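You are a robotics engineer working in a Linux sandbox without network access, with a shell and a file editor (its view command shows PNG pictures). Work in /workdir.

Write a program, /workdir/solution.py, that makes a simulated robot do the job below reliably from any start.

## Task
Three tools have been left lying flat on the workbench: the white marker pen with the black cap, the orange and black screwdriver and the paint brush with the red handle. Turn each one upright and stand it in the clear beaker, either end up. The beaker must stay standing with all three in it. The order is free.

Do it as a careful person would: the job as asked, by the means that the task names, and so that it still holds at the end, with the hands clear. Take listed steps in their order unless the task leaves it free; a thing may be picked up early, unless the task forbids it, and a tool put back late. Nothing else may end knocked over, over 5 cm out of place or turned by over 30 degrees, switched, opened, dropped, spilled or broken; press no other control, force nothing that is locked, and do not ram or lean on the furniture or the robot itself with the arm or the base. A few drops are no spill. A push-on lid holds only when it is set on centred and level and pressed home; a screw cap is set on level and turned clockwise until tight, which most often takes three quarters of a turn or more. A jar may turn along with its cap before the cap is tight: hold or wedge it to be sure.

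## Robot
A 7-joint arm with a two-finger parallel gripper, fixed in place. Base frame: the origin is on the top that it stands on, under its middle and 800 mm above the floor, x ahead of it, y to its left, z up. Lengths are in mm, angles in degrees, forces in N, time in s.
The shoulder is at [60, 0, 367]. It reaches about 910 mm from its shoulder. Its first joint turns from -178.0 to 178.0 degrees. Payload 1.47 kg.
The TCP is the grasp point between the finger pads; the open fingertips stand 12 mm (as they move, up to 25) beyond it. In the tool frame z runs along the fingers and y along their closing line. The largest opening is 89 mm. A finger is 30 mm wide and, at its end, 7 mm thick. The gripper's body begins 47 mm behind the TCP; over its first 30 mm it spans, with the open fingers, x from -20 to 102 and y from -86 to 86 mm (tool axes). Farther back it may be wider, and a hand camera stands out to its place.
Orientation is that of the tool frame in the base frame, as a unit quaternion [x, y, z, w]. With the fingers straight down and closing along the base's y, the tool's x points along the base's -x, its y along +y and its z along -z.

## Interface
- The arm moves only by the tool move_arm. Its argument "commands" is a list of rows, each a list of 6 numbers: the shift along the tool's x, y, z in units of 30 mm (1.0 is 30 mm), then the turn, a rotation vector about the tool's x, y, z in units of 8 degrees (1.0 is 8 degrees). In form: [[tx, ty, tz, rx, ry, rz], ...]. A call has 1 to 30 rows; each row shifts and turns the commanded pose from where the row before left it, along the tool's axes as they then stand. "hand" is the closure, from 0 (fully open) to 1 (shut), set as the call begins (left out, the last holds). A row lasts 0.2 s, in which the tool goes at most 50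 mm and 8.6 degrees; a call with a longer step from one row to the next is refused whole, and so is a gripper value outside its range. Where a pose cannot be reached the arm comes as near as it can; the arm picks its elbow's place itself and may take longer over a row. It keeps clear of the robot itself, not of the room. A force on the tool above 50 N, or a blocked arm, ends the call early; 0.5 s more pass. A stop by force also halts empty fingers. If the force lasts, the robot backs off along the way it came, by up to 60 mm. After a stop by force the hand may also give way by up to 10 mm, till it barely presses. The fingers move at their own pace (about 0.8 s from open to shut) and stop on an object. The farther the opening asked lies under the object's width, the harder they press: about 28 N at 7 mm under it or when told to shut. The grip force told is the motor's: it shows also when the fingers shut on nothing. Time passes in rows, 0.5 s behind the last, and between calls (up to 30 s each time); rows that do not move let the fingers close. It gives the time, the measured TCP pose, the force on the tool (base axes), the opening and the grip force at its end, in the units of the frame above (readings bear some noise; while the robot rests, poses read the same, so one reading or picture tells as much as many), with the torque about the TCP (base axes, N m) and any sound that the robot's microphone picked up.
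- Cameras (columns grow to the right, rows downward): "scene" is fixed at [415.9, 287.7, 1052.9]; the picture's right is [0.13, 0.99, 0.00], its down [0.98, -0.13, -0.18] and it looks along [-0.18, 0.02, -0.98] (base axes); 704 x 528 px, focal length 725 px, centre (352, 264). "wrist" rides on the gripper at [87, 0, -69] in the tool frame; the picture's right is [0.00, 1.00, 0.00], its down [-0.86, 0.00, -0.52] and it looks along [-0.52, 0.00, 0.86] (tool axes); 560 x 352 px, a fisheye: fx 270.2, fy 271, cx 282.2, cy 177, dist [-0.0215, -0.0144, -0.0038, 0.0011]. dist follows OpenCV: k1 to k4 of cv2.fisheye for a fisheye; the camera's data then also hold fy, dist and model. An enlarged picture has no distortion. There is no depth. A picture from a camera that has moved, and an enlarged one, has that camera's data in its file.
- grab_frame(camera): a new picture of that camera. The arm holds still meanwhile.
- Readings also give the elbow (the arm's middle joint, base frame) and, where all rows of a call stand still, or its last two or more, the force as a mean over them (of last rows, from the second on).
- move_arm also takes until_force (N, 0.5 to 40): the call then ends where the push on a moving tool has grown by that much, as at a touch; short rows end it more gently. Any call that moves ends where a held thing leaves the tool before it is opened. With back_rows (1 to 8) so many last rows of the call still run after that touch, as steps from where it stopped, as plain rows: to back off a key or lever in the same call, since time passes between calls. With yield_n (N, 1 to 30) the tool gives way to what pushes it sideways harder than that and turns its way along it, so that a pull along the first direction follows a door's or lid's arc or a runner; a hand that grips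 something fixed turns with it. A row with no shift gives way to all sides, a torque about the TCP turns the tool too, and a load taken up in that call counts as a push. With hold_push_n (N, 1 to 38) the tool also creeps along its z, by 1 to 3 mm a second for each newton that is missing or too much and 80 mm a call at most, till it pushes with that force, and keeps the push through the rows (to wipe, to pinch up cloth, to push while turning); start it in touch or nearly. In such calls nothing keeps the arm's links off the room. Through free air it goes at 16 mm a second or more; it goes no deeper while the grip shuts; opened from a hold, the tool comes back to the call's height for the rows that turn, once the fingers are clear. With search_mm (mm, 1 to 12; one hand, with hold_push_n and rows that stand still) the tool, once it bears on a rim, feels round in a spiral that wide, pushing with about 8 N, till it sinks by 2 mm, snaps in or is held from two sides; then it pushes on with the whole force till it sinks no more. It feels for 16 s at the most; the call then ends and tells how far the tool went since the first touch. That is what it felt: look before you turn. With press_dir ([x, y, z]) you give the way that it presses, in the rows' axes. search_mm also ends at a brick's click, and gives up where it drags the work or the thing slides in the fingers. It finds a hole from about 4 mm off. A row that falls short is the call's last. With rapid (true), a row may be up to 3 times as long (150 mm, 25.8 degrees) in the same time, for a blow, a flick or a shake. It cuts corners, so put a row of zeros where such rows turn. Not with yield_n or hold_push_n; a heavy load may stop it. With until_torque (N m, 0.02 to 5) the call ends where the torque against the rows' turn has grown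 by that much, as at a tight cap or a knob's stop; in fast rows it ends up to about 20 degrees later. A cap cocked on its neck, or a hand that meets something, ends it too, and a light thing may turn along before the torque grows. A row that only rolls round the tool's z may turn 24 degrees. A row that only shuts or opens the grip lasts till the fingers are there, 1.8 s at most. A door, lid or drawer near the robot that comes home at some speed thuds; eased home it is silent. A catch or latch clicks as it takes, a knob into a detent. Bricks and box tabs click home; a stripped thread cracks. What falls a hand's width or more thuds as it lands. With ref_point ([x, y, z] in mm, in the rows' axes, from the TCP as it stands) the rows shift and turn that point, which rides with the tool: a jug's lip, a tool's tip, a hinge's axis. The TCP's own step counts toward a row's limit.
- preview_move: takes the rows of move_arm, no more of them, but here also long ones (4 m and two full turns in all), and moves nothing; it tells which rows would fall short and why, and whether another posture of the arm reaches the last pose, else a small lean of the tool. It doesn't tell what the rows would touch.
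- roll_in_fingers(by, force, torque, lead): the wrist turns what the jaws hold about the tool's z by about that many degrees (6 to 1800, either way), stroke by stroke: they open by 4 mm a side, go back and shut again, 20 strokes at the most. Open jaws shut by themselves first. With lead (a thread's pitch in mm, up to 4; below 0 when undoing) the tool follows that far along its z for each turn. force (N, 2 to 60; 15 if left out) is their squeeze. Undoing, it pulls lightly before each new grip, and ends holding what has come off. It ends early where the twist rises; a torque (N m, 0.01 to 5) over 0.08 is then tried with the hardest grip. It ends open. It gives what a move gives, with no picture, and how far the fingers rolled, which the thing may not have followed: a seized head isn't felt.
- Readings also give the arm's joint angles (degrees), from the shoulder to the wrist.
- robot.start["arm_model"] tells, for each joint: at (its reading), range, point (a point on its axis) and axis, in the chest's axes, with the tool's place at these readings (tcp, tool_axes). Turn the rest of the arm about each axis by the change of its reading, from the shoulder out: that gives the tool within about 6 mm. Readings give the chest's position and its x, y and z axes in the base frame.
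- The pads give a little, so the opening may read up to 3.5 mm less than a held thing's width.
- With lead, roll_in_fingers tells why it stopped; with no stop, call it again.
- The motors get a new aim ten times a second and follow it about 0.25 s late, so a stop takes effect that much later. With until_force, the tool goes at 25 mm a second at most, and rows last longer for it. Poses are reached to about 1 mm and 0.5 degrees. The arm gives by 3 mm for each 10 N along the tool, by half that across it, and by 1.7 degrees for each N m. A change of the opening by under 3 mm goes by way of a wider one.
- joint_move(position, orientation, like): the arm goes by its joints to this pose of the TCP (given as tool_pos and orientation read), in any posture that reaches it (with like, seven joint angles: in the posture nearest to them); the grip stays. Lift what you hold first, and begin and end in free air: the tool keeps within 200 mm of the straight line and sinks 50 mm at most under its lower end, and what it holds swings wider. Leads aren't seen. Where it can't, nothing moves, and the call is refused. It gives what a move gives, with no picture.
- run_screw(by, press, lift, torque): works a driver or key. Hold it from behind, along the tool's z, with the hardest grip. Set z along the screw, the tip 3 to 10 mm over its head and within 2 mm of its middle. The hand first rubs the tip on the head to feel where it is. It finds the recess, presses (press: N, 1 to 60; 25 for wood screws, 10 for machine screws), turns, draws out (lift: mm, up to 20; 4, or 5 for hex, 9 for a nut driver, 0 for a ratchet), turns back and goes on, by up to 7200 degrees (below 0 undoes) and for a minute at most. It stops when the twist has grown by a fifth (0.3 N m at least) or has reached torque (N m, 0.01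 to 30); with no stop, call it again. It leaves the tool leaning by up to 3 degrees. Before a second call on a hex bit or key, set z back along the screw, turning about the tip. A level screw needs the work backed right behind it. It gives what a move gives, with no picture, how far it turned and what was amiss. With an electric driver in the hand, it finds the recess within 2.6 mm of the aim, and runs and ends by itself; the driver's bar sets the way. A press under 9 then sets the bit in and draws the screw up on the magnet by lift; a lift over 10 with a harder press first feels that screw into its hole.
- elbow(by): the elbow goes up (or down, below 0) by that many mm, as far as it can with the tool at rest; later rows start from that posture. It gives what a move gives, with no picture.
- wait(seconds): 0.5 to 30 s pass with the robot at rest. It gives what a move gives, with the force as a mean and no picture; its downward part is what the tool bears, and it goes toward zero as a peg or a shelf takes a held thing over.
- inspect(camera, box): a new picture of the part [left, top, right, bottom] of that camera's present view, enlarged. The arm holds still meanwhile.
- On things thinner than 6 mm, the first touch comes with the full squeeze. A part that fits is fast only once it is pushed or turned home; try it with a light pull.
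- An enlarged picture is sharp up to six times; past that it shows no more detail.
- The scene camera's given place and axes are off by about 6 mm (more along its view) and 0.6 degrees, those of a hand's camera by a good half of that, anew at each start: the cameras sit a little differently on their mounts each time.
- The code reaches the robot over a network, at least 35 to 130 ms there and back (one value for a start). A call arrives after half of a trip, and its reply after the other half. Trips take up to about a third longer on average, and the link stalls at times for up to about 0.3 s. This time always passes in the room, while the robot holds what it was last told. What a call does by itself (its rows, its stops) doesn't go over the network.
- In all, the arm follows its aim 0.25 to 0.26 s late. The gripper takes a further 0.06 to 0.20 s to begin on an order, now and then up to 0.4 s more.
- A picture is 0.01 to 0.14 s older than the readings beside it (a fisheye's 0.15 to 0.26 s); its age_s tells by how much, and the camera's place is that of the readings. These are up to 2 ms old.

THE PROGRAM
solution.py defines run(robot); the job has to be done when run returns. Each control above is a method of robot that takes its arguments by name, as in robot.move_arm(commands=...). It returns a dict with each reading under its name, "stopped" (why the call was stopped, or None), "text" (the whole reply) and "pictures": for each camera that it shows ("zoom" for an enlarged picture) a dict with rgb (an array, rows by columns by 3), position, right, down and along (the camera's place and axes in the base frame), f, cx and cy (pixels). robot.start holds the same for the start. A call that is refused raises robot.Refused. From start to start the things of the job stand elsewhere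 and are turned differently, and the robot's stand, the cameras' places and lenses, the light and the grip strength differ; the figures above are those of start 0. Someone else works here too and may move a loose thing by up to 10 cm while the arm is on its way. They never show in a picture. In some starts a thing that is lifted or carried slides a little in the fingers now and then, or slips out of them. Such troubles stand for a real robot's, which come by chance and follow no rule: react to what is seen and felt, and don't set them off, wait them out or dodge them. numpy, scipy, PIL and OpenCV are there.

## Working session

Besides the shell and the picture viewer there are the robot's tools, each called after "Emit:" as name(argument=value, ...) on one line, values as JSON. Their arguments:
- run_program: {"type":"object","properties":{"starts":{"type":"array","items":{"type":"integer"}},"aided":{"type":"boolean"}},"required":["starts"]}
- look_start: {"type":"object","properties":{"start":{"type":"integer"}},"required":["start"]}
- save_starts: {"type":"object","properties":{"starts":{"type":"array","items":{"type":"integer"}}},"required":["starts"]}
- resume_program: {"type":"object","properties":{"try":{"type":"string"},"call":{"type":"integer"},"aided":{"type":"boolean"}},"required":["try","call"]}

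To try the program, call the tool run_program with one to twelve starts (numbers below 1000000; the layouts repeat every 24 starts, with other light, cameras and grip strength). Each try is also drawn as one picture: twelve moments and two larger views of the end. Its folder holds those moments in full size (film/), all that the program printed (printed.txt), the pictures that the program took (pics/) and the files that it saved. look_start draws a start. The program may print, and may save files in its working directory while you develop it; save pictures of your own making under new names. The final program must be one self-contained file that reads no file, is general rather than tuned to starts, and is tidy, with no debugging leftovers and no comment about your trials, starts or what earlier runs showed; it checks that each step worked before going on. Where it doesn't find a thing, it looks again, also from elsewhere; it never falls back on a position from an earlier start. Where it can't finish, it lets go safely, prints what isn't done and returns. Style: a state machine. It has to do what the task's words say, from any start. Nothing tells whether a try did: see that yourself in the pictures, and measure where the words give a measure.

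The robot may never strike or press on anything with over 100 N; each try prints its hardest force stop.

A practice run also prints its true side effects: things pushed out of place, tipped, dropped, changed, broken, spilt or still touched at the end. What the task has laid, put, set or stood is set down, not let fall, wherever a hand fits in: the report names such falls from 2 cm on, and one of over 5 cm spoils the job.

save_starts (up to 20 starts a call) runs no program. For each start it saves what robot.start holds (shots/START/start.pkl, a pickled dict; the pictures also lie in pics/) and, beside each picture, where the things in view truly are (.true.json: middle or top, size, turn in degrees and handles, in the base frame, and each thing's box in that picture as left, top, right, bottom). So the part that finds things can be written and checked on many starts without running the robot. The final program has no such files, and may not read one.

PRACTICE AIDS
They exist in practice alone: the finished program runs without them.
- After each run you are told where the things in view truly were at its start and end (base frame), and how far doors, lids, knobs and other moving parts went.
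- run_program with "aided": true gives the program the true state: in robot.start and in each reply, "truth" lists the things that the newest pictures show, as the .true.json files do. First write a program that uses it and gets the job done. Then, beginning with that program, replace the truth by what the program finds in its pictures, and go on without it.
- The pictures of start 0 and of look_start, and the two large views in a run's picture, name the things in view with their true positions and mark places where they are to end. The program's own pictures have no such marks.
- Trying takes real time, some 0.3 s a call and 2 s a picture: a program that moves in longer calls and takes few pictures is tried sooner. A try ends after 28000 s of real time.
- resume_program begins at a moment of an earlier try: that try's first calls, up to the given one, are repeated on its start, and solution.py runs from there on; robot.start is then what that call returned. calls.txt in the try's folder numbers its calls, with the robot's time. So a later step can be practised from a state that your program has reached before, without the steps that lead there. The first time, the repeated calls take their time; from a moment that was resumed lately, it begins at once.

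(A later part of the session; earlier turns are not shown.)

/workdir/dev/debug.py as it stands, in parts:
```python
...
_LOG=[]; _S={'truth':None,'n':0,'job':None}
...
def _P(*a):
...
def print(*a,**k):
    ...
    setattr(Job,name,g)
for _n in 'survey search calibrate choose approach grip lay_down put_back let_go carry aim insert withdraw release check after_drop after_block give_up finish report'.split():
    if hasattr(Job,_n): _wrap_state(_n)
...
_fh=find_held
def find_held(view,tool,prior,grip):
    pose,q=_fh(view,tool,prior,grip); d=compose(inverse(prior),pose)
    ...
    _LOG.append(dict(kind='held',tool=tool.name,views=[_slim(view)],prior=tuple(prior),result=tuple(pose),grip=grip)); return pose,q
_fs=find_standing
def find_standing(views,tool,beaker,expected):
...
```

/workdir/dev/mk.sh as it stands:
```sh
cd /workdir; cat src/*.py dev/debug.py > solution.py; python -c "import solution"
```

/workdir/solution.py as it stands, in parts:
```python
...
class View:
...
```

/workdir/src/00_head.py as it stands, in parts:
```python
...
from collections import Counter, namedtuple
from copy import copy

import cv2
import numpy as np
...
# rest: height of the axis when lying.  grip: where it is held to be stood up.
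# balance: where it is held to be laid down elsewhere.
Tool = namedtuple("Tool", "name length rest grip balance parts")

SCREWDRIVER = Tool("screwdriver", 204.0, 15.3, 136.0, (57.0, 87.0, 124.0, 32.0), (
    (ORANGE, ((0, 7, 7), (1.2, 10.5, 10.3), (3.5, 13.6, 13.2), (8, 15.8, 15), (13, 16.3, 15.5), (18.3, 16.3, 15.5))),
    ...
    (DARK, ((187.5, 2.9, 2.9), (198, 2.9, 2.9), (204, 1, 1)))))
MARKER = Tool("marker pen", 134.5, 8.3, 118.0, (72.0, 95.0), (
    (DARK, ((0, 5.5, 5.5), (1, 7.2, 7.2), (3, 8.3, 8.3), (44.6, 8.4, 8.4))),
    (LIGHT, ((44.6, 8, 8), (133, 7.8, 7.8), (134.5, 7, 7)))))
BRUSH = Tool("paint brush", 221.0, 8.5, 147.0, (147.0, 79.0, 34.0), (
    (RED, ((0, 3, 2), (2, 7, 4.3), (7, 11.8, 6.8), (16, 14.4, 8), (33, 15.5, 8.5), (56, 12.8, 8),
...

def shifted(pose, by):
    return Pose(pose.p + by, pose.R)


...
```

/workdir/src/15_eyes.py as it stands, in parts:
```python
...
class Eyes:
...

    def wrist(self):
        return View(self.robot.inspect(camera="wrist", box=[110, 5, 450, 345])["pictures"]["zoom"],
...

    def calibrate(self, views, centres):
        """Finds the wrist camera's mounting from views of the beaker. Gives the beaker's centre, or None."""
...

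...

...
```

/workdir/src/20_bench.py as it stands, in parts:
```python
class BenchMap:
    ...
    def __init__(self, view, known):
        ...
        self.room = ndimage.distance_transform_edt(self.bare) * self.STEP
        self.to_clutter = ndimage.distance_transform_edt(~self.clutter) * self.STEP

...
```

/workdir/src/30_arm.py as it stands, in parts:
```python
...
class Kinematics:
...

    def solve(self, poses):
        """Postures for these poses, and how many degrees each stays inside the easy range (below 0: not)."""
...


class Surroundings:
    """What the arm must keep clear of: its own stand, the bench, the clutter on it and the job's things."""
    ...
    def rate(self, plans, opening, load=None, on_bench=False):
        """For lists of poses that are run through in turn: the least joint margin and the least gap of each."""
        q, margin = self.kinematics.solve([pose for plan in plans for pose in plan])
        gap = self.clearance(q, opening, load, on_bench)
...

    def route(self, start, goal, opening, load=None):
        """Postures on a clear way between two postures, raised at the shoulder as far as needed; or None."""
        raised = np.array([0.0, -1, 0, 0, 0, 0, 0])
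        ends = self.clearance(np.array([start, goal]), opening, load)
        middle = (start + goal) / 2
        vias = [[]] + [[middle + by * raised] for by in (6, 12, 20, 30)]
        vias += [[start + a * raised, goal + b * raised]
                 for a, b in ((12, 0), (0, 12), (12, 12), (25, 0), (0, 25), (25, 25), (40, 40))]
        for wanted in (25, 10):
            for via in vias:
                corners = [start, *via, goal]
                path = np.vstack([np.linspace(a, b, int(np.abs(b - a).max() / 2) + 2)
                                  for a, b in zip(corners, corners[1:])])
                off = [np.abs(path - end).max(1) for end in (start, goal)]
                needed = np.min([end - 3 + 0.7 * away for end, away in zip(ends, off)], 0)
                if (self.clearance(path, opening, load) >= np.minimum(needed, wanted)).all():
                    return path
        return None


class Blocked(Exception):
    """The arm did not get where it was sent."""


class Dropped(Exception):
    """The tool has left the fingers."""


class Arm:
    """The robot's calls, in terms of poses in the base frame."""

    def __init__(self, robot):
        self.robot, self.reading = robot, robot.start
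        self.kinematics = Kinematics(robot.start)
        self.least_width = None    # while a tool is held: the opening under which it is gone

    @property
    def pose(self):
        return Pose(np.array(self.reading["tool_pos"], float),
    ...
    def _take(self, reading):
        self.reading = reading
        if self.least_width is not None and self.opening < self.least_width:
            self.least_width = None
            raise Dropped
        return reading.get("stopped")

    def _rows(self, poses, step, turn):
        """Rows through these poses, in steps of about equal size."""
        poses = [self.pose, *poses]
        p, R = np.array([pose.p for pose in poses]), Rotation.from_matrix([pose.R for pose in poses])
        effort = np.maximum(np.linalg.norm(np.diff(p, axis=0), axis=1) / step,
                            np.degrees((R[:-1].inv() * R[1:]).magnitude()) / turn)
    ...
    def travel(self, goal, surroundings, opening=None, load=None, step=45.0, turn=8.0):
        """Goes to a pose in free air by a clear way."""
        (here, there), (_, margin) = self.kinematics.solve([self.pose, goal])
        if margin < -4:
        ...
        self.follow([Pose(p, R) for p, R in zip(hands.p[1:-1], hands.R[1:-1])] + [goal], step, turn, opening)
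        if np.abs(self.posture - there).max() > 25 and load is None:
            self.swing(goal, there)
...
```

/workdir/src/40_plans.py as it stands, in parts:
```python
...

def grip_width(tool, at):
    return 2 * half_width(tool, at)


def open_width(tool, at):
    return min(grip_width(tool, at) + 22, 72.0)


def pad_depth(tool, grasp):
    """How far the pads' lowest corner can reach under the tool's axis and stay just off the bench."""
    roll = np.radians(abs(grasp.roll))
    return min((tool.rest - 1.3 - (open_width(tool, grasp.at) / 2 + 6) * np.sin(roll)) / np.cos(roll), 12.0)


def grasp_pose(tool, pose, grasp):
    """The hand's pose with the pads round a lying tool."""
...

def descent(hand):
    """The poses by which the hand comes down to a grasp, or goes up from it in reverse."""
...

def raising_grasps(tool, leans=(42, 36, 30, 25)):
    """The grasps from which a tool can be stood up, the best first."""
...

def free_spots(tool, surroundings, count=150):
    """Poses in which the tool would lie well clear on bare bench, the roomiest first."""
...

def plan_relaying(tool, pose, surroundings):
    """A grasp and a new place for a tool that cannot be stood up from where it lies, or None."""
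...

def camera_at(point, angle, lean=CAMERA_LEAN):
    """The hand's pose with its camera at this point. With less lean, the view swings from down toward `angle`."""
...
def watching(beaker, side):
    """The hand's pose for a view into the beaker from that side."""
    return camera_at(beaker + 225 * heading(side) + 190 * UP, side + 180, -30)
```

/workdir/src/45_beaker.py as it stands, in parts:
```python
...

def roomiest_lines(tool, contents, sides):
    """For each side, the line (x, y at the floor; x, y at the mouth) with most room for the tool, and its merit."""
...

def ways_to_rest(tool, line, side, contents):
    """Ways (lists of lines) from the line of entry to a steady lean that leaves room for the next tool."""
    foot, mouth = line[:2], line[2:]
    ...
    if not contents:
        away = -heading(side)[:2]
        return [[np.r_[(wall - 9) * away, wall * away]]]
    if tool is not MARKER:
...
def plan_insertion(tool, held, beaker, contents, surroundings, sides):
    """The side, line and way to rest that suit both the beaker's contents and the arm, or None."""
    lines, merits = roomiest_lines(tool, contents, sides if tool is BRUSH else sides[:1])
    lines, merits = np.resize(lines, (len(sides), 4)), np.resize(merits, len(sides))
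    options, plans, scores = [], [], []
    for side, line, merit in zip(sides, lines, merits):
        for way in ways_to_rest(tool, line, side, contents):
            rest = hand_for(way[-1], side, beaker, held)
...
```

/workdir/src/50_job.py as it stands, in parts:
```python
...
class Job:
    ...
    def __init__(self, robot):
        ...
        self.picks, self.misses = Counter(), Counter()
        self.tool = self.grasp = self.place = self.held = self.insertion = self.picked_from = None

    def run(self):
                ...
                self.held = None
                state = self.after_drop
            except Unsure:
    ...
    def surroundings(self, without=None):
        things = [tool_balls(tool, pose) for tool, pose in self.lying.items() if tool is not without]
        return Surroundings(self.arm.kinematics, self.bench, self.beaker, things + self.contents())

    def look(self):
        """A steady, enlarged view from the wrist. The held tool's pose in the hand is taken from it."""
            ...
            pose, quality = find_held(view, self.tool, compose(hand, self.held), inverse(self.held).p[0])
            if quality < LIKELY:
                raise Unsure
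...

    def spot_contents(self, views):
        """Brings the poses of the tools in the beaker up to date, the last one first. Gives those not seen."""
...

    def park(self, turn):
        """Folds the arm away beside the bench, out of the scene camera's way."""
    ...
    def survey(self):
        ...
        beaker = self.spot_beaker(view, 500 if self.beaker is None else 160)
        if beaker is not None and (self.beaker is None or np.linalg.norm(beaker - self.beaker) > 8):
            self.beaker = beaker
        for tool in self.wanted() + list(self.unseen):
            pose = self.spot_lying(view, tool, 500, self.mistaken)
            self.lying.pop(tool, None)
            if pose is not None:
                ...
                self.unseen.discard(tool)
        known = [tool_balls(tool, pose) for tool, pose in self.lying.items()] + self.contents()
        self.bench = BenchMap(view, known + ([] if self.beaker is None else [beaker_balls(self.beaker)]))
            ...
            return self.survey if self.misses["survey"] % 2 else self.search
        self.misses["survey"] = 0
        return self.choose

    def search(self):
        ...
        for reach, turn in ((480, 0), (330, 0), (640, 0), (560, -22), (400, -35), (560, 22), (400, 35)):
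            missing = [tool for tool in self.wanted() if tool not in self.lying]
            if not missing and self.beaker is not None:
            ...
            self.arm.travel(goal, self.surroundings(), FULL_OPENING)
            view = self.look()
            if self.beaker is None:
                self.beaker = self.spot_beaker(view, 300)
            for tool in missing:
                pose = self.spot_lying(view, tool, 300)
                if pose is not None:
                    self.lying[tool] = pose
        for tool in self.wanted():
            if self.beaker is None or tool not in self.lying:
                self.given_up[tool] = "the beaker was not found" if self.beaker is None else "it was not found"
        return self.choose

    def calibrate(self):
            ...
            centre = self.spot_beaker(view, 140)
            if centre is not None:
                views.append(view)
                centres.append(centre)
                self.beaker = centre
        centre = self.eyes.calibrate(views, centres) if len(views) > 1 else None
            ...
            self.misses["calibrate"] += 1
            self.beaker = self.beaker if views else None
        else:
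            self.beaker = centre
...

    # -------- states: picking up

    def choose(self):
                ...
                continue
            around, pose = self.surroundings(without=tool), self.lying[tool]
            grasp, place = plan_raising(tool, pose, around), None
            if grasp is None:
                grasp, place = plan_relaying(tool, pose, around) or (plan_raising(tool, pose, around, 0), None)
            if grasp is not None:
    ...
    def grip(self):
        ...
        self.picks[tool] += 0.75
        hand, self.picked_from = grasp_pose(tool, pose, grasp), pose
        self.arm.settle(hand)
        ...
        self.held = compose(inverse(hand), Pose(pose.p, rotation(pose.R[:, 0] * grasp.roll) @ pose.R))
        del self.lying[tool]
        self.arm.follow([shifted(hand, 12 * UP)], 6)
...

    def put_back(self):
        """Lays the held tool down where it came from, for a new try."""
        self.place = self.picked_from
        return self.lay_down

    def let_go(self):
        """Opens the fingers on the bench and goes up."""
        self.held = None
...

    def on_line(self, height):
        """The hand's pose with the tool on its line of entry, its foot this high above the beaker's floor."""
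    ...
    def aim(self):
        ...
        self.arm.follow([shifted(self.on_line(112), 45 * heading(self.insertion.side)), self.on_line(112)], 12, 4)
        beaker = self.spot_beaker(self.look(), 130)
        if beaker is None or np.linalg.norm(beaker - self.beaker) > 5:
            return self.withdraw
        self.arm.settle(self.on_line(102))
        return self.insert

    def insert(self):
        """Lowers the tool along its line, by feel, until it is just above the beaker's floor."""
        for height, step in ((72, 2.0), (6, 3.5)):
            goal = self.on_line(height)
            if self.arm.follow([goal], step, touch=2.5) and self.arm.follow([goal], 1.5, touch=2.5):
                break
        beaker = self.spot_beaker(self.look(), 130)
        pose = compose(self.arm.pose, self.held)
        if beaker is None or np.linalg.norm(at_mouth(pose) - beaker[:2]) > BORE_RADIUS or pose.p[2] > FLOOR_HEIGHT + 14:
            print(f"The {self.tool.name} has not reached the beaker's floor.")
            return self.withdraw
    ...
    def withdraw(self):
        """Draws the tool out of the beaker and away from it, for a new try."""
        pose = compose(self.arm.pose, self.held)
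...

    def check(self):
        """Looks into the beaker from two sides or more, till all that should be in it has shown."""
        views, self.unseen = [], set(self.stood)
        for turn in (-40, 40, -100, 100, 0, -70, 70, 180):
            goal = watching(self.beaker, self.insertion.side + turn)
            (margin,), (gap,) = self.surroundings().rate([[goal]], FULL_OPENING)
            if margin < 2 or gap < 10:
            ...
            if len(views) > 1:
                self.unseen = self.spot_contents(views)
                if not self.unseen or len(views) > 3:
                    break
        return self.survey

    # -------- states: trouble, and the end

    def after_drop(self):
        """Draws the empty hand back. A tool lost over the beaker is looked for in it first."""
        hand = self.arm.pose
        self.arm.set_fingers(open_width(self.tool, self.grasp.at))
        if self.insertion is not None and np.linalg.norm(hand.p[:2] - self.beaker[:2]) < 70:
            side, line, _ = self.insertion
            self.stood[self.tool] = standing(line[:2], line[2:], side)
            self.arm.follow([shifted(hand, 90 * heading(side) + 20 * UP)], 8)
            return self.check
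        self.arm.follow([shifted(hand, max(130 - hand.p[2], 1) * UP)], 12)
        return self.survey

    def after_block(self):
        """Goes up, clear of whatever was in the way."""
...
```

View /workdir/dev/t.png

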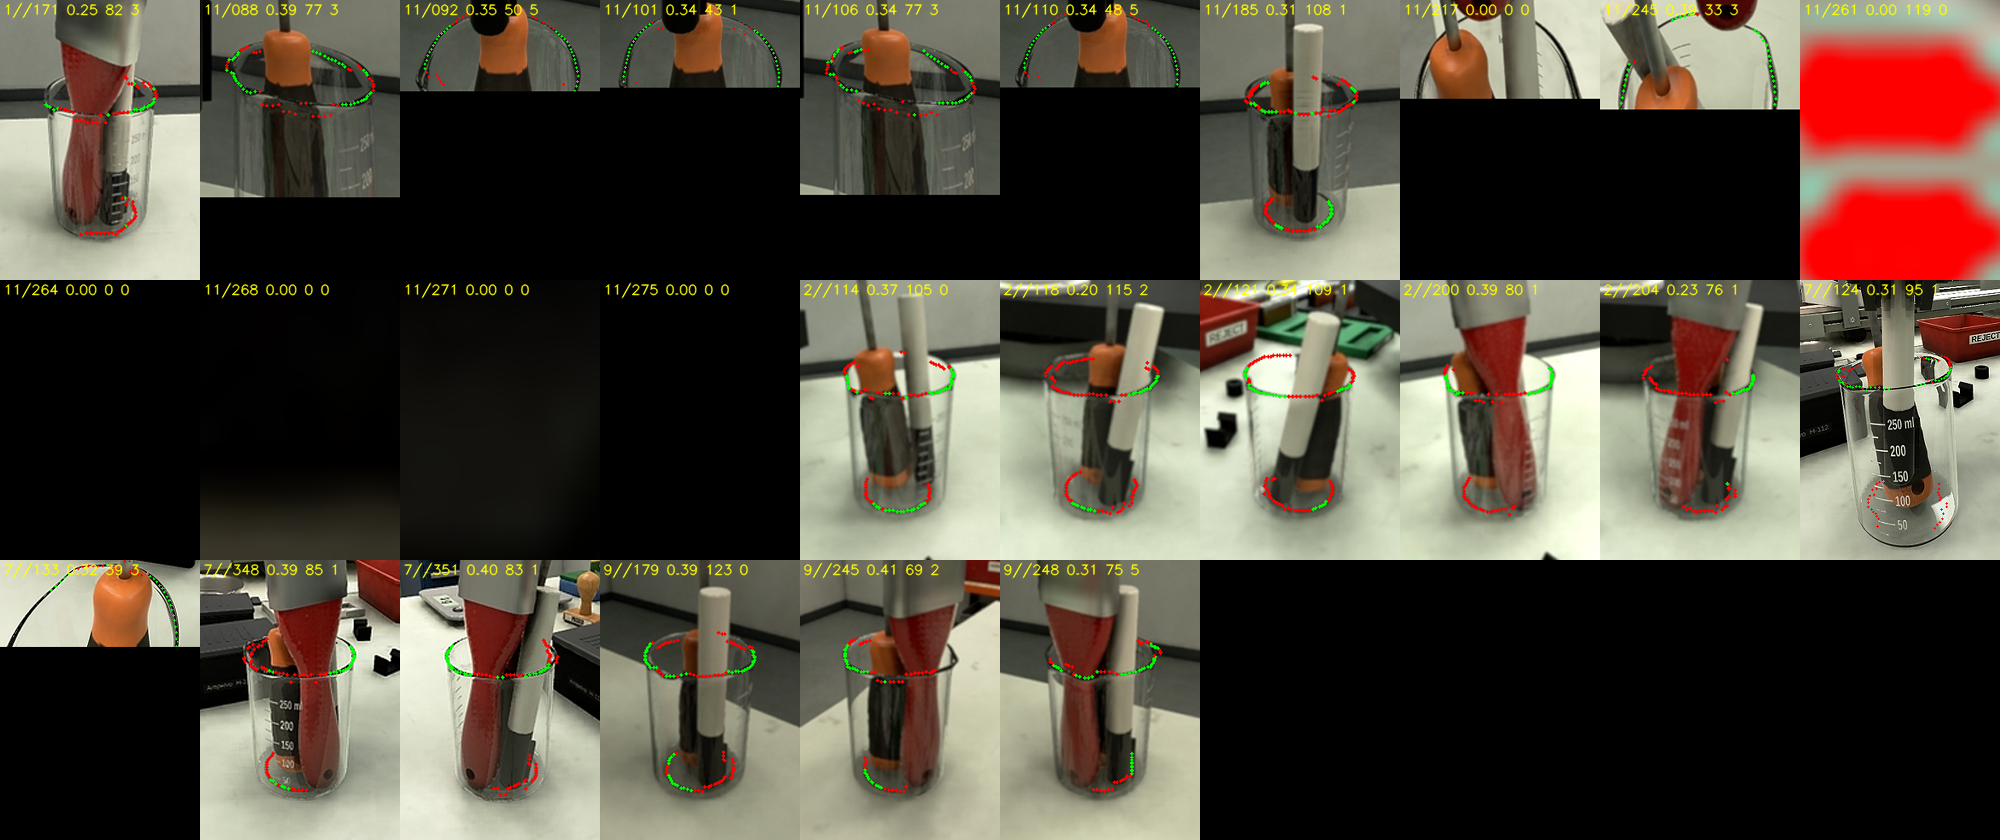

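```bash
cd /workdir && cp -r src /tmp/src_009b && python - <<'E'
import re
def sub(f,a,b):
    s=open(f).read(); assert s.count(a)==1,(f,a,s.count(a)); open(f,'w').write(s.replace(a,b))
f='src/00_head.py'
sub(f,'204.0, 15.3, 136.0,','204.0, 15.3, 132.0,')
sub(f,'''def shifted(pose, by):''','''def stacked(poses):
    return Pose(np.array([pose.p for pose in poses]), np.array([pose.R for pose in poses]))


def shifted(pose, by):''')
sub(f,'from copy import copy\n','from copy import copy\nfrom itertools import product\n')

f='src/20_bench.py'
sub(f,'''        self.to_clutter =''','''        hull = cv2.convexHull(cv2.findNonZero(np.uint8(ndimage.binary_opening(self.bare, iterations=5) | ~seen.any())))
        top = cv2.fillConvexPoly(np.zeros(seen.shape, np.uint8), hull, 1) if hull is not None else self.bare
        self.inland = (ndimage.distance_transform_edt(top) - ndimage.distance_transform_edt(top == 0)) * self.STEP
        self.to_clutter =''')

f='src/30_arm.py'
s=open(f).read()
a=s.index('    def solve(self, poses):'); b=s.index('class Surroundings:')
s=s[:a]+'''    def solve(self, poses, near=None):
        """Postures for these poses, and how many degrees each stays inside the easy range (below 0: not)."""
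        p, R = poses
        if near is None:
            q = np.tile([0.0, 10, 0, 100, 0, 80, 0], (len(p), 1))
            q[:, 0] = bearing(p - 250 * R[:, :, 2] - self.shoulder)
            twist = self.forward(q)[0].R.transpose(0, 2, 1) @ R
            q[:, 6] = np.degrees(np.arctan2(twist[:, 1, 0] - twist[:, 0, 1], twist[:, 0, 0] + twist[:, 1, 1]))
        else:
            q = near.copy()
        free = [0, 1, 3, 4, 5, 6]
        for _ in range(22 if near is None else 7):
            hand, points, axes = self.forward(q)
            error = np.hstack([(p - hand.p) / 300, Rotation.from_matrix(R @ hand.R.transpose(0, 2, 1)).as_rotvec()])
            J = np.concatenate([np.cross(axes, hand.p[:, None] - points) / 300, axes], 2)[:, free]
            step = np.linalg.solve(J @ J.transpose(0, 2, 1) + 1e-3 * np.eye(6), J @ error[..., None])[..., 0]
            q[:, free] += np.degrees(step / np.maximum(1, np.abs(step).max(1, keepdims=True) / 0.4))
        q = (q + 180) % 360 - 180 if near is None else q
        margin = np.minimum(q - self.LOW, self.HIGH - q).min(1)
        return q, np.where(np.linalg.norm(error, axis=1) < 0.002, margin, -180)

    def posture(self, pose):
        """As solve, for a single pose."""
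        (q,), (margin,) = self.solve(stacked([pose]))
        return q, margin


'''+s[b:]
s=s.replace("self.kinematics.solve([pose for plan in plans for pose in plan])","self.kinematics.solve(stacked([pose for plan in plans for pose in plan]))")
a=s.index('    def route(self'); b=s.index('class Blocked')
s=s[:a]+'''    def route(self, start, goal, opening, load=None):
        """The hand's poses on a clear way between two postures, or None. A load is kept low and over the bench.

        The hand turns as it does when the joints move evenly. It rises at either end and on the way as needed.
        """
        count = int(np.abs(goal - start).max() / 3) + 3
        share = np.pad(np.linspace(0, 1, count), 4, "edge")
        rise = np.pad(np.ones(count), 4, "linear_ramp")
        even = start + np.outer(share, goal - start)
        p, R = self.kinematics.forward(even)[0]
        straight = p[0] + np.outer(share, p[-1] - p[0])
        lifts = np.array([rise * (first + (last - first) * share) + middle * np.sin(np.pi * share)
                          for first, last, middle in product((0, 40, 90, 170), (0, 40, 120), (0, 50, 130))])
        ways = np.vstack([base + lifts[..., None] * UP for base in (p, straight)])
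        q, margin = self.kinematics.solve(Pose(ways.reshape(-1, 3), np.tile(R, (len(ways), 1, 1))),
                                          np.tile(even, (len(ways), 1)))
        gap = self.clearance(q, opening, load).reshape(len(ways), -1)
        q, margin = q.reshape(len(ways), -1, 7), margin.reshape(len(ways), -1).min(1)

        def needed(most, slope):
            """So much room is asked for, but less near an end that is itself close to something."""
            return np.minimum(most, np.minimum(*(gap[0, end] - 4 + slope * np.abs(q - even[end]).max(2)
                                                 for end in (0, -1))))

        cost = 10 * np.maximum(needed(28, 0.7) - gap, 0).max(1) + np.tile(lifts.mean(1), 2) + 4 * np.maximum(-margin, 0)
        if load is None:
            cost[len(lifts):] += 20
        else:
            inland = self.bench.look_up(self.bench.inland, ways + R @ load[0].mean(0))
            cost += ways[..., 2].mean(1) / 2 + 2 * np.maximum(70 - inland, 0).mean(1)
        usable = ((gap > needed(4, 0.2)).all(1) & (margin > min(margin[0], 0) - 4)
                  & (np.abs(np.diff(q, axis=1)).max((1, 2)) < 20))
        if not usable.any():
            return None
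        return [Pose(*pose) for pose in zip(ways[np.argmin(np.where(usable, cost, np.inf))], R)]


'''+s[b:]
a=s.index('        (here, there), (_, margin)'); b=s.index('        if np.abs(self.posture - there)')
s=s[:a]+'''        there, margin = self.kinematics.posture(goal)
        if margin < -4:
            raise Blocked("out of reach")
        here = self.kinematics.solve(stacked([self.pose]), self.posture[None])[0][0]
        way = surroundings.route(here, there, max(self.opening, opening or 0), load)
        if way is None:
            raise Blocked("no clear way")
        self.follow(way + [goal], step, turn, opening)
'''+s[b:]
s=s.replace('''        if self.least_width is not None and self.opening < self.least_width:
            self.least_width = None
            raise Dropped
        return reading.get("stopped")''','''        stopped = reading.get("stopped")
        if self.least_width is not None and (self.opening < self.least_width or "left the tool" in (stopped or "")):
            self.least_width = None
            raise Dropped
        return stopped''')
s=s.replace('''        poses = [self.pose, *poses]
        p, R = np.array([pose.p for pose in poses]), Rotation.from_matrix([pose.R for pose in poses])
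''','''        p, R = stacked([self.pose, *poses])
        R = Rotation.from_matrix(R)
''')
open(f,'w').write(s)
E
grep -n "left the tool" runs/009*/trace.txt | cut -c1-220; grep -n "solve(" src/*.py
```

```text
runs/009_start10/trace.txt:48:      [stop] #74 move_arm stopped in row 8: the held thing left the tool; the commanded pose is now the measured one F [0.1, 0.3, 1.1] z 43.2 w 0.2
runs/009_start9/trace.txt:22:      [stop] #28 move_arm stopped in row 2: the held thing left the tool; the commanded pose is now the measured one F [-0.2, 0.8, -0.1] z 45.5 w 0.0
src/30_arm.py:61:    def solve(self, poses, near=None):
src/30_arm.py:76:            step = np.linalg.solve(J @ J.transpose(0, 2, 1) + 1e-3 * np.eye(6), J @ error[..., None])[..., 0]
src/30_arm.py:84:        (q,), (margin,) = self.solve(stacked([pose]))
src/30_arm.py:123:        q, margin = self.kinematics.solve(stacked([pose for plan in plans for pose in plan]))
src/30_arm.py:142:        q, margin = self.kinematics.solve(Pose(ways.reshape(-1, 3), np.tile(R, (len(ways), 1, 1))),
src/30_arm.py:242:        here = self.kinematics.solve(stacked([self.pose]), self.posture[None])[0][0]
src/50_job.py:152:            if self.arm.kinematics.solve([goal])[1][0] < 0:
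src/50_job.py:174:            if self.arm.kinematics.solve([goal])[1][0] < 0:
```

```bash
cd /workdir && python - <<'E'
import re
def sub(f,a,b):
    s=open(f).read(); assert s.count(a)==1,(f,a,s.count(a)); open(f,'w').write(s.replace(a,b))
def between(f,a,b,new):
    s=open(f).read(); i=s.index(a); j=s.index(b,i) if b else len(s); open(f,'w').write(s[:i]+new+s[j:])
f='src/20_bench.py'
between(f,'        hull = cv2','        self.inland','''        top = np.zeros(seen.shape, np.uint8)
        solid = cv2.findNonZero(np.uint8(ndimage.binary_opening(self.bare, iterations=5)))
        if solid is not None:
            cv2.fillConvexPoly(top, cv2.convexHull(solid), 1)
''')
f='src/15_eyes.py'
between(f,'    def wrist(self):','    def calibrate','''    def wrist(self, size):
        """The middle of the wrist camera's view, `size` pixels square, enlarged."""
        box = [280 - size // 2, 175 - size // 2, 280 + size // 2, 175 + size // 2]
        return View(self.robot.inspect(camera="wrist", box=box)["pictures"]["zoom"], self.wrist_correction)

''')

f='src/40_plans.py'
between(f,'def grip_width','def grasp_pose','''def grip_width(tool, at):
    return 2 * half_width(tool, at + np.linspace(-15, 15, 7)).max()


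def open_width(tool, at):
    return grip_width(tool, at) + 18


def pad_depth(tool, grasp):
    """How far the pads' lowest corner can reach under the tool's axis and stay just off the bench."""
    roll = np.radians(abs(grasp.roll))
    return min((tool.rest - 1.3 - (open_width(tool, grasp.at) / 2 + 6) * np.sin(roll)) / np.cos(roll), 13.0)


''')
sub(f,'''def descent(hand):''','''def in_hand(tool, grasp):
    """A tool's pose in the hand's frame, as it is gripped."""
    pose = lying(tool, (0, 0), 0)
    return compose(inverse(grasp_pose(tool, pose, grasp)), Pose(pose.p, rotation([grasp.roll, 0, 0])))


def descent(hand):''')
between(f,'def raising_grasps','def free_spots','''def raising_grasps(tool, leans):
    """The grasps from which a tool can be stood up, the best first."""
    grasps = [Grasp(tool.grip, lean, roll, False) for lean in leans for roll in (0, -5, 5, -12, 12)]
    return sorted((grasp for grasp in grasps if pad_depth(tool, grasp) > 4.5),
                  key=lambda grasp: abs(grasp.roll) / 2 - grasp.lean)


def plan_raising(tool, pose, surroundings, leans=(42, 36), least_gap=12):
    """A grasp from which the tool can be stood up, or None."""
    grasps = raising_grasps(tool, leans)
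    (margin,), (gap,) = rate_grasps(tool, [pose], grasps, surroundings)
    easy = (margin > 4) & (gap > least_gap)
    return grasps[np.argmax(easy)] if easy.any() else None


''')
between(f,'def plan_relaying','def camera_at','''def plan_laying(tool, pose, grasps, merits, surroundings):
    """One of these grasps, and a place to which it can bring the tool to be stood up from there; or None."""
    spots = free_spots(tool, surroundings)
    if not grasps or not spots:
        return None
    places, room = zip(*spots)
    next_margin, next_gap = rate_grasps(tool, places, raising_grasps(tool, (42,)), surroundings)
    ease = np.where((next_margin > 7) & (next_gap > 18),
                    np.minimum(next_margin, 20) / 2 + np.minimum(next_gap, 40) / 2, -np.inf).max(1)
    ease += np.minimum(room, 55) - [np.linalg.norm(along(place, tool.length / 2) - along(pose, tool.length / 2)) / 30
                                    + angle_between(place.R, pose.R) / 20 for place in places]
    good = [i for i in np.argsort(-ease)[:24] if np.isfinite(ease[i])]
    if not good:
        return None
    margin, gap = rate_grasps(tool, [places[i] for i in good], grasps, surroundings)
    total = np.where((margin > 3) & (gap > 12), ease[good][:, None] + merits, -np.inf)
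    place, grasp = np.unravel_index(np.argmax(total), total.shape)
    return (grasps[grasp], places[good[place]]) if np.isfinite(total.max()) else None


def plan_relaying(tool, pose, surroundings):
    """A grasp and a new place for a tool that cannot be stood up from where it lies, or None."""
    grasps, merits = [], []
    for rank, at in enumerate(tool.balance):
        some = [Grasp(at, *choice) for choice in product((-38, -25, -12, 0, 12, 25, 38), (-15, -7, 0, 7, 15), (False, True))]
        some = [grasp for grasp in some if pad_depth(tool, grasp) > 3.5]
        (margin,), (gap,) = rate_grasps(tool, [pose], some, surroundings)
        cost = [abs(grasp.lean) / 5 + abs(grasp.roll) / 2 + 6 * rank for grasp in some]
        grasps += some
        merits += list(np.where((margin > -2) & (gap > -3), np.minimum(margin, 15) + np.minimum(gap, 20) - cost, -np.inf))
    usable = [i for i in np.argsort(merits)[::-1][:16] if np.isfinite(merits[i])]
    return plan_laying(tool, pose, [grasps[i] for i in usable], [merits[i] for i in usable], surroundings)


''')
sub(f,'camera_at(beaker + 225 * heading(side) + 190 * UP, side + 180, -30)','camera_at(beaker + 205 * heading(side) + 280 * UP, side + 180, -15)')

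f='src/45_beaker.py'
between(f,'def roomiest_lines','def ways_to_rest','''def roomiest_line(tool, contents, side):
    """The line (x, y at the floor; x, y at the mouth) with most room for the tool, that room and the line's merit."""
    def rooms(lines):
        return room_in_beaker(tool, standing(lines[..., :2], lines[..., 2:], side), contents)

    def merit(lines, _=None):
        least, mouth = rooms(lines)
        return least + mouth / 2 - np.linalg.norm(lines[..., :2] - lines[..., 2:], axis=-1) / 20

    line = climb(merit, np.tile(np.random.default_rng(0).uniform(-24, 24, (400, 2)), 2), 4.0)
    return line, rooms(line)[0], merit(line)


def most_room(tool, contents):
    return max(roomiest_line(tool, contents, side)[1] for side in (range(0, 180, 20) if tool is BRUSH else [0]))


''')
sub(f,'''        away = -heading(side)[:2]
        return [[np.r_[(wall - 9) * away, wall * away]]]''','''        return [[np.tile(-(wall + 1) * heading(side)[:2], 2)]]''')
sub(f,'''"""Ways (lists of lines) from the line of entry to a steady lean that leaves room for the next tool."""''','''"""Ways (lists of lines) from the line of entry to a steady place at the wall that leaves room for the next tool."""''')
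sub(f,'''    lines, merits = roomiest_lines(tool, contents, sides if tool is BRUSH else sides[:1])
    lines, merits = np.resize(lines, (len(sides), 4)), np.resize(merits, len(sides))
    options, plans, scores = [], [], []
    for side, line, merit in zip(sides, lines, merits):
''','''    entries = [roomiest_line(tool, contents, side) for side in (sides if tool is BRUSH else sides[:1])]
    options, plans, scores = [], [], []
    for side, (line, _, merit) in zip(sides, cycle(entries)):
''')
open(f,'a').write('''

def plan_taking_out(tool, pose, held, beaker, surroundings):
    """The side from which the hand can take hold of a standing tool, and the line that it stands on; or None."""
    line = np.r_[pose.p[:2], at_mouth(pose)]
    sides = bearing(pose.R[:, 2]) + np.arange(0, 360, 180 if tool is BRUSH else 15)
    plans = [[shifted(hand_for(line, side, beaker, held), by * heading(side)) for by in (80, 30)]
             + [hand_for(line, side, beaker, held, height) for height in (0, 55, 115)] for side in sides]
    margin, gap = surroundings.rate(plans, open_width(tool, tool.grip))
    scores = np.where((margin > 2) & (gap > -7), np.minimum(margin, 25) / 3 + np.minimum(gap, 8), -np.inf)
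    return Insertion(sides[np.argmax(scores)], line, []) if np.isfinite(scores.max()) else None

''')
sub('src/00_head.py','from itertools import product','from itertools import cycle, product')

f='src/50_job.py'
sub(f,'''        self.tool = self.grasp = self.place = self.held = self.insertion = self.picked_from = None
''','''        self.picked_from = {}
        self.tool = self.grasp = self.place = self.insertion = None
        self.held = None                   # the pose of the tool in the hand's frame, while it is held
        self.side = 0.0                    # the side of the beaker from which the last tool went in
''')
sub(f,'''        return Surroundings(self.arm.kinematics, self.bench, self.beaker, things + self.contents())''',
'''        return Surroundings(self.arm.kinematics, self.bench, self.beaker, things + self.contents(without))''')
between(f,'    def look(self):','            if quality < LIKELY:','''    def look(self, size=340):
        """A steady, enlarged view from the wrist. The held tool's pose in the hand is taken from it."""
        self.arm.rest()
        view, hand = self.eyes.wrist(size), self.arm.pose
        blockers = [hand_in_view(hand, self.arm.opening)]
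        if self.held is not None:
            gripped = compose(hand, in_hand(self.tool, self.grasp))
            pose, quality = find_held(view, self.tool, gripped, compose(hand, self.held), self.grasp.at)
''')
between(f,'        if beaker is not None and (self.beaker is None or np.linalg','        for tool in self.wanted() + list','''        if beaker is None and self.unseen == set(self.stood):
            self.beaker, self.stood, self.unseen = None, {}, set()
        elif beaker is not None and (self.beaker is None or np.linalg.norm(beaker - self.beaker) > 8):
            self.beaker = beaker
''')
sub(f,'''        self.misses["survey"] = 0
        return self.choose
''','''        self.misses["survey"] = 0
        return self.check if self.stood else self.choose
''')
sub(f,'''            if self.arm.kinematics.solve([goal])[1][0] < 0:
                continue
            self.arm.travel(goal, self.surroundings(), FULL_OPENING)
            view = self.look()
            if self.beaker is None:''','''            if self.arm.kinematics.posture(goal)[1] < 0:
                continue
            self.arm.travel(goal, self.surroundings(), FULL_OPENING)
            view = self.look()
            if self.beaker is None:''')
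sub(f,'''"it was not found"
        return self.choose''','''"it was not found"
        return self.check if self.stood else self.choose''')
sub(f,'self.arm.kinematics.solve([goal])[1][0] < 0','self.arm.kinematics.posture(goal)[1] < 0')
sub(f,'''            if centre is not None:
                views.append(view)''','''            if centre is not None:
                if views and np.linalg.norm(centre - self.beaker) > 16:    # it has been moved
                    return self.calibrate
                views.append(view)''')
sub(f,'''                if views and np.linalg.norm(centre - self.beaker) > 16:    # it has been moved
                    return self.calibrate
''','''                if views and np.linalg.norm(centre - self.beaker) > 20:    # it has been moved
                    views = []
                    break
''')
sub(f,'''            self.beaker = self.beaker if views else None
''','')
sub(f,'''            around, pose = self.surroundings(without=tool), self.lying[tool]
''','''            if self.stood and self.misses["room"] < 4 and most_room(tool, self.stood) < tool.least_room:
                self.misses["room"] += 1
                return self.take_out
            around, pose = self.surroundings(without=tool), self.lying[tool]
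''')
sub(f,'''                grasp, place = plan_relaying(tool, pose, around) or (plan_raising(tool, pose, around, 0), None)''',
'''                grasp, place = (plan_relaying(tool, pose, around)
                                or (plan_raising(tool, pose, around, (42, 36, 30), 0), None))''')
between(f,'        hand, self.picked_from = grasp_pose','        del self.lying[tool]','''        hand, self.picked_from[tool] = grasp_pose(tool, pose, grasp), pose
        self.arm.settle(hand)
        if not self.close():
            return self.let_go
''')
sub(f,'''    def park(self, turn):''','''    def close(self):
        """Closes the fingers. Tells whether they have stopped at the tool's width."""
        self.arm.set_fingers(0)
        if -4 < self.arm.opening - grip_width(self.tool, self.grasp.at) < 5:
            self.arm.least_width, self.held = 0.6 * self.arm.opening, in_hand(self.tool, self.grasp)
        return self.held is not None

    def park(self, turn):''')
between(f,'    def put_back(self):','    def let_go','''    def put_back(self):
        """Finds a place on the bench for the held tool, for a new try from there."""
        origin = self.picked_from[self.tool]
        _, self.place = plan_laying(self.tool, origin, [self.grasp], [0], self.surroundings()) or (None, origin)
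        return self.lay_down

''')
between(f,'        view = self.look()\n        beaker = self.spot_beaker(view, 130)\n        if beaker is None:\n            return self.put_back','    def on_line','''        beaker = self.spot_beaker(self.look(), 130)
        if beaker is None:
            return self.put_back
        moved, self.beaker = np.linalg.norm(beaker - self.beaker), beaker
        if moved > 15:
            return self.put_back if self.stood else self.carry_again
        sides = plan.side + np.arange(-30, 31, 7.5)
        self.insertion = plan_insertion(tool, self.held, beaker, self.stood, self.surroundings(), sides)
        return self.carry_again if self.insertion is None else self.aim

    def carry_again(self):
        """Tries the same once more, but not for ever."""
        self.misses[self.tool] += 1
        return self.carry if self.misses[self.tool] % 3 else self.put_back

''')
between(f,'        if beaker is None or np.linalg.norm(beaker - self.beaker) > 5:','        self.arm.settle(self.on_line(102))','''        if beaker is None or np.linalg.norm(beaker - self.beaker) > 8:
            return self.carry_again
        self.beaker, self.side = (self.beaker + beaker) / 2, self.insertion.side
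''')
between(f,'        """Draws the tool out of the beaker and away','    def check','''        """Draws the tool out of the beaker and away from it."""
        pose = compose(self.arm.pose, self.held)
        self.arm.follow([shifted(self.arm.pose, max(116 - pose.p[2], 1) * pose.R[:, 0])], 6)
        self.arm.follow([shifted(self.arm.pose, 60 * heading(self.side))], 15)
        return self.put_back

    def release(self):
        """Moves the tool to where it is to stay, sets it on the floor and lets go of it."""
        tool, (side, _, way) = self.tool, self.insertion
        height = compose(self.arm.pose, self.held).p[2] - FLOOR_HEIGHT + 3
        self.arm.follow([shifted(self.arm.pose, 3 * UP)]
                        + [hand_for(line, side, self.beaker, self.held, height) for line in way], 3, 1.5)
        self.arm.follow([hand_for(way[-1], side, self.beaker, self.held, -5)], 1.0, touch=2)
        self.stood[tool] = shifted(compose(self.arm.pose, self.held), -self.beaker)
        return self.draw_back

    def draw_back(self):
        """Opens the fingers and draws them back from the standing tool."""
        self.held = None
        self.arm.set_fingers(grip_width(self.tool, self.tool.grip) + (22 if self.tool is BRUSH else 10))
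        self.arm.follow([shifted(self.arm.pose, 35 * heading(self.side) + 6 * UP)], 6)
        self.arm.follow([shifted(self.arm.pose, 55 * heading(self.side) + 15 * UP)], 20)
        return self.survey

    def take_out(self):
        """Takes hold of the tool that went in last, because it stands in the way of the next one."""
        self.tool = tool = list(self.stood)[-1]
        self.grasp = raising_grasps(tool, (42,))[0]
        held = in_hand(tool, self.grasp)
        self.insertion = plan_taking_out(tool, self.stood[tool], held, self.beaker, self.surroundings(without=tool))
        if self.insertion is None or tool in self.unseen:
            return self.choose
        self.side, line, _ = self.insertion
        hand = hand_for(line, self.side, self.beaker, held)
        self.arm.travel(shifted(hand, 80 * heading(self.side)), self.surroundings(), open_width(tool, tool.grip))
        self.arm.follow([shifted(hand, 35 * heading(self.side))], 15)
        if self.arm.follow([hand], 4, touch=3) or not self.close():
            return self.draw_back
        del self.stood[tool]
        self.arm.follow([shifted(self.arm.pose, 8 * UP)], 4)
        self.look()
        return self.withdraw

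''')
between(f,'        views, self.unseen = [], set(self.stood)','            (margin,), (gap,)','''        views, unseen = [], set(self.stood)
        for turn in (-40, 40, -100, 100, 0, -70, 70, 180):
            goal = watching(self.beaker, self.side + turn)
''')
between(f,'''            view = self.look()
            beaker = self.spot_beaker(view, 130)
            if beaker is None:
                continue''','    # -------- states: trouble','''            view = self.look(250)
            beaker = self.spot_beaker(view, 130)
            if beaker is None:
                continue
            views = views + [view] if np.linalg.norm(beaker - self.beaker) < 8 else [view]
            self.beaker = fit_beaker(views, beaker, (3, 2), [tool_balls(*item) for item in self.stood.items()])[0]
            if len(views) > 1:
                unseen = self.spot_contents(views)
                if not unseen or len(views) > 3:
                    break
        newly, self.unseen = unseen - self.unseen, unseen
        return self.survey if newly else self.choose

''')
between(f,'        if self.insertion is not None and np.linalg.norm(hand.p[:2] - self.beaker','        self.arm.follow([shifted(hand, max(130','''        if self.insertion is not None and hand.p[2] > RIM_HEIGHT and np.linalg.norm((hand.p - self.beaker)[:2]) < 70:
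            self.side, line, _ = self.insertion
            self.stood[self.tool] = standing(line[:2], line[2:], self.side)
            return self.draw_back
        self.arm.set_fingers(open_width(self.tool, self.grasp.at))
''')
sub(f,'''        hand = self.arm.pose
        self.arm.set_fingers(open_width(self.tool, self.grasp.at))
        if self.insertion''','''        hand = self.arm.pose
        if self.insertion''')
f='src/00_head.py'
sub(f,'''# balance: where it is held to be laid down elsewhere.
Tool = namedtuple("Tool", "name length rest grip balance parts")''','''# balance: where it is held to be laid down elsewhere.  least_room: the gap that it needs all round in the beaker.
Tool = namedtuple("Tool", "name length rest grip balance least_room parts")''')
sub(f,'(57.0, 87.0, 124.0, 32.0), (','(57.0, 87.0, 124.0, 32.0), -1.0, (')
sub(f,'(72.0, 95.0), (','(72.0, 95.0), 2.5, (')
sub(f,'(147.0, 79.0, 34.0), (','(147.0, 79.0, 34.0), -1.0, (')

f='dev/debug.py'
sub(f,"let_go carry aim insert withdraw release check","let_go carry carry_again aim insert withdraw release draw_back take_out check")
between(f,'def find_held(view,tool,prior,grip):','_fs=find_standing','''def find_held(view,tool,gripped,prior,grip):
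    pose,q=_fh(view,tool,gripped,prior,grip); d=compose(inverse(gripped),pose)
    _P('      held q %.2f'%q,'foot moved',d.p,'turn',Rotation.from_matrix(d.R).as_rotvec(degrees=True),_terr(view,tool,pose))
    _LOG.append(dict(kind='held',tool=tool.name,views=[_slim(view)],gripped=tuple(gripped),prior=tuple(prior),result=tuple(pose),grip=grip)); return pose,q
_mr=most_room
def most_room(tool,contents):
    r=_mr(tool,contents); _P('      most room for',tool.name,'%.1f'%r); return r
_rt=Surroundings.route
def _route(self,start,goal,opening,load=None):
    w=_rt(self,start,goal,opening,load)
    if w is None: _LOG.append(dict(kind='route',views=[],start=start,goal=goal,opening=opening,load=load,things=self.things,posts=self.posts))
    elif load is not None:
        c=np.array([p.p+p.R@load[0].mean(0) for p in w]); _P('      route: top %.0f'%c[:,2].max(),'inland %.0f'%self.bench.look_up(self.bench.inland,c).min(),'turn',np.abs(goal-start).max().round())
    return w
Surroundings.route=_route
''')
E
sh dev/mk.sh; python -m pyflakes solution.py 2>/dev/null | head; sed -n '/def calibrate/,/return self.survey/p' src/50_job.py
```

```text
    def calibrate(self):
        """Looks at the beaker from several headings, which shows how both cameras sit."""
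        middle = bearing(self.beaker - self.arm.kinematics.shoulder)
        views, centres, seen_at = [], [], self.beaker
        for turn, lean in ((90, CAMERA_LEAN), (180, -10), (270, CAMERA_LEAN)):
            back = np.tan(np.radians(CAMERA_LEAN - lean)) * 170 * heading(middle + turn)
            goal = camera_at(self.beaker + (RIM_HEIGHT + 180) * UP - back, middle + turn, lean)
            if self.arm.kinematics.posture(goal)[1] < 0:
                continue
            self.arm.travel(goal, self.surroundings(), FULL_OPENING)
            view = self.look()
            centre = self.spot_beaker(view, 140)
            if centre is not None:
                if views and np.linalg.norm(centre - self.beaker) > 20:    # it has been moved
                    views = []
                    break
                views.append(view)
                centres.append(centre)
                self.beaker = centre
        centre = self.eyes.calibrate(views, centres) if len(views) > 1 else None
        if centre is None:
            self.misses["calibrate"] += 1
        else:
            self.beaker = centre
            if np.linalg.norm(centre - seen_at) < 35:
                self.eyes.scene_shift += centre - seen_at
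        return self.survey
```

```bash
cd /workdir && cat > dev/ed.py <<'E'
def sub(f,a,b):
    s=open(f).read(); assert s.count(a)==1,(f,a,s.count(a)); open(f,'w').write(s.replace(a,b))
def between(f,a,b,new):
    s=open(f).read(); assert s.count(a)==1,(f,a,s.count(a)); i=s.index(a); j=s.index(b,i) if b else len(s); open(f,'w').write(s[:i]+new+s[j:])
E
python - <<'E'
exec(open('dev/ed.py').read())
f='src/50_job.py'
sub(f,'''                self.held = None
                state = self.after_drop''','''                state = self.after_drop''')
between(f,'    def after_drop(self):','    def after_block','''    def after_drop(self):
        """Draws the empty hand back. A tool lost upright near the beaker may have fallen into it."""
        pose, self.held = compose(self.arm.pose, self.held), None
        if pose.R[2, 0] > 0.8 and np.linalg.norm((pose.p - self.beaker)[:2]) < 70:
            self.side = bearing(pose.R[:, 2])
            self.stood[self.tool] = standing(np.zeros(2), np.zeros(2), self.side)
            self.unseen.add(self.tool)
        self.arm.set_fingers(open_width(self.tool, self.grasp.at))
        self.arm.follow([shifted(self.arm.pose, -110 * self.arm.pose.R[:, 2])], 10)
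        return self.survey

''')
between(f,'        views, centres, seen_at = [], [], self.beaker','        for turn, lean','        views, centres = [], []\n')
between(f,'''        if centre is None:
            self.misses["calibrate"] += 1''','    # -------- states: picking up','''        if centre is None:
            self.misses["calibrate"] += 1
            return self.survey
        self.beaker = centre
        self.park(45)
        seen_at = self.spot_beaker(self.eyes.scene(), 40)
        if seen_at is not None and np.linalg.norm(centre - seen_at) < 35:
            self.eyes.scene_shift += centre - seen_at
        return self.survey

''')
between(f,'        for tool in self.wanted() + list(self.unseen):','        known = [','''        for tool in self.wanted() + list(self.unseen):
            self.note_lying(tool, self.spot_lying(view, tool, 500, self.mistaken))
''')
sub(f,'''    def spot_contents(self, views):''','''    def note_lying(self, tool, pose):
        if pose is None:
            self.lying.pop(tool, None)
        else:
            self.lying[tool] = pose
            self.stood.pop(tool, None)
            self.unseen.discard(tool)

    def spot_contents(self, views):''')
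sub(f,'missing = [tool for tool in self.wanted() if tool not in self.lying]','missing = [tool for tool in self.wanted() + list(self.unseen) if tool not in self.lying]')
sub(f,'''                pose = self.spot_lying(view, tool, 300)
                if pose is not None:
                    self.lying[tool] = pose
''','''                self.note_lying(tool, self.spot_lying(view, tool, 300))
''')
sub(f,'views, unseen = [], set(self.stood)','views, self.unseen = [], set(self.stood)')
between(f,'                unseen = self.spot_contents(views)','    # -------- states: trouble','''                self.unseen = self.spot_contents(views)
                if not self.unseen or len(views) > 3:
                    break
        self.misses["check"] = self.misses["check"] + 1 if self.unseen else 0
        return {1: self.survey, 2: self.search}.get(self.misses["check"], self.choose)

''')
sub(f,'''    def draw_back(self):
        """Opens the fingers and draws them back from the standing tool."""
        self.held = None''','''    def draw_back(self):
        """Opens the fingers and draws them back from the standing tool."""
        self.held, self.misses["check"] = None, 0''')
E
sh dev/mk.sh; python - <<'E'
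exec(open('/workdir/dev/common.py').read())
S=standing(np.array([-14.5,0]),np.array([-14.5,0]),0.)
t0=time.time(); print(roomiest_line(MARKER,{SCREWDRIVER:S},0.),time.time()-t0)
l=roomiest_line(MARKER,{SCREWDRIVER:S},0.)[0]
w=ways_to_rest(MARKER,l,0.,{SCREWDRIVER:S}); print(np.array(w[0]))
M=standing(w[0][-1][:2],w[0][-1][2:],0.)
for side in range(-90,91,15):
    t0=time.time(); l,r,m=roomiest_line(BRUSH,{SCREWDRIVER:S,MARKER:M},float(side)); print(side,l,round(r,1),round(m,1),ways_to_rest(BRUSH,l,float(side),{SCREWDRIVER:S,MARKER:M}),round(time.time()-t0,2))
E
```

```text
(array([16.32,  0.31, 16.23,  1.17]), np.float64(6.1074102272473265), np.float64(9.123433681756019)) 0.008392810821533203
[[21.37  1.54 20.95  4.5 ]
 [21.37  1.54 18.9  10.1 ]
 [21.31  2.28 15.39 14.91]
 [19.85  8.06 10.68 18.58]
 [16.86 13.22  5.14 20.8 ]
 [12.56 17.36 -0.79 21.41]]
-90 [16.19 -2.21 16.19 -2.14] -1.0 -1.5 [[array([16.19, -2.21, 16.19, -2.14])]] 0.02
-75 [  7.93 -18.01   6.88 -18.94] 0.4 0.5 [[array([  7.93, -18.01,   6.88, -18.94])]] 0.02
-60 [  9.76 -16.23   9.85 -16.1 ] 2.0 3.0 [[array([  9.76, -16.23,   9.85, -16.1 ])]] 0.02
-45 [ 12.34 -12.68  12.77 -11.92] 3.2 4.8 [[array([ 12.34, -12.68,  12.77, -11.92])]] 0.02
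-30 [13.88 -8.7  14.44 -7.67] 4.2 6.2 [[array([13.88, -8.7 , 14.44, -7.67])]] 0.02
-15 [11.9  -9.55 14.3  -5.35] 3.3 5.4 [[array([11.9 , -9.55, 14.3 , -5.35])]] 0.02
0 [12.2  -9.05 15.01 -2.39] 2.2 4.0 [[array([12.2 , -9.05, 15.01, -2.39])]] 0.02
15 [13.08 -8.03 15.34 -1.39] 1.2 2.4 [[array([13.08, -8.03, 15.34, -1.39])]] 0.02
30 [14.47 -6.29 14.9  -4.15] 0.6 1.0 [[array([14.47, -6.29, 14.9 , -4.15])]] 0.02
45 [15.24 -4.33 15.6  -3.07] 0.1 0.1 [[array([15.24, -4.33, 15.6 , -3.07])]] 0.02
60 [15.9  -2.65 16.05 -1.4 ] -0.5 -0.7 [[array([15.9 , -2.65, 16.05, -1.4 ])]] 0.02
75 [16.25 -0.7  16.07  2.02] -0.8 -1.3 [[array([16.25, -0.7 , 16.07,  2.02])]] 0.02
90 [16.19 -2.21 16.19 -2.14] -1.0 -1.5 [[array([16.19, -2.21, 16.19, -2.14])]] 0.02
```

```bash
cd /workdir && python - <<'E'
exec(open('dev/ed.py').read())
f='src/45_beaker.py'
between(f,'        leaning = [np.r_[share','    ways = []','        return [[line]]\n')
E
sh dev/mk.sh
```

```text
(no output)
```

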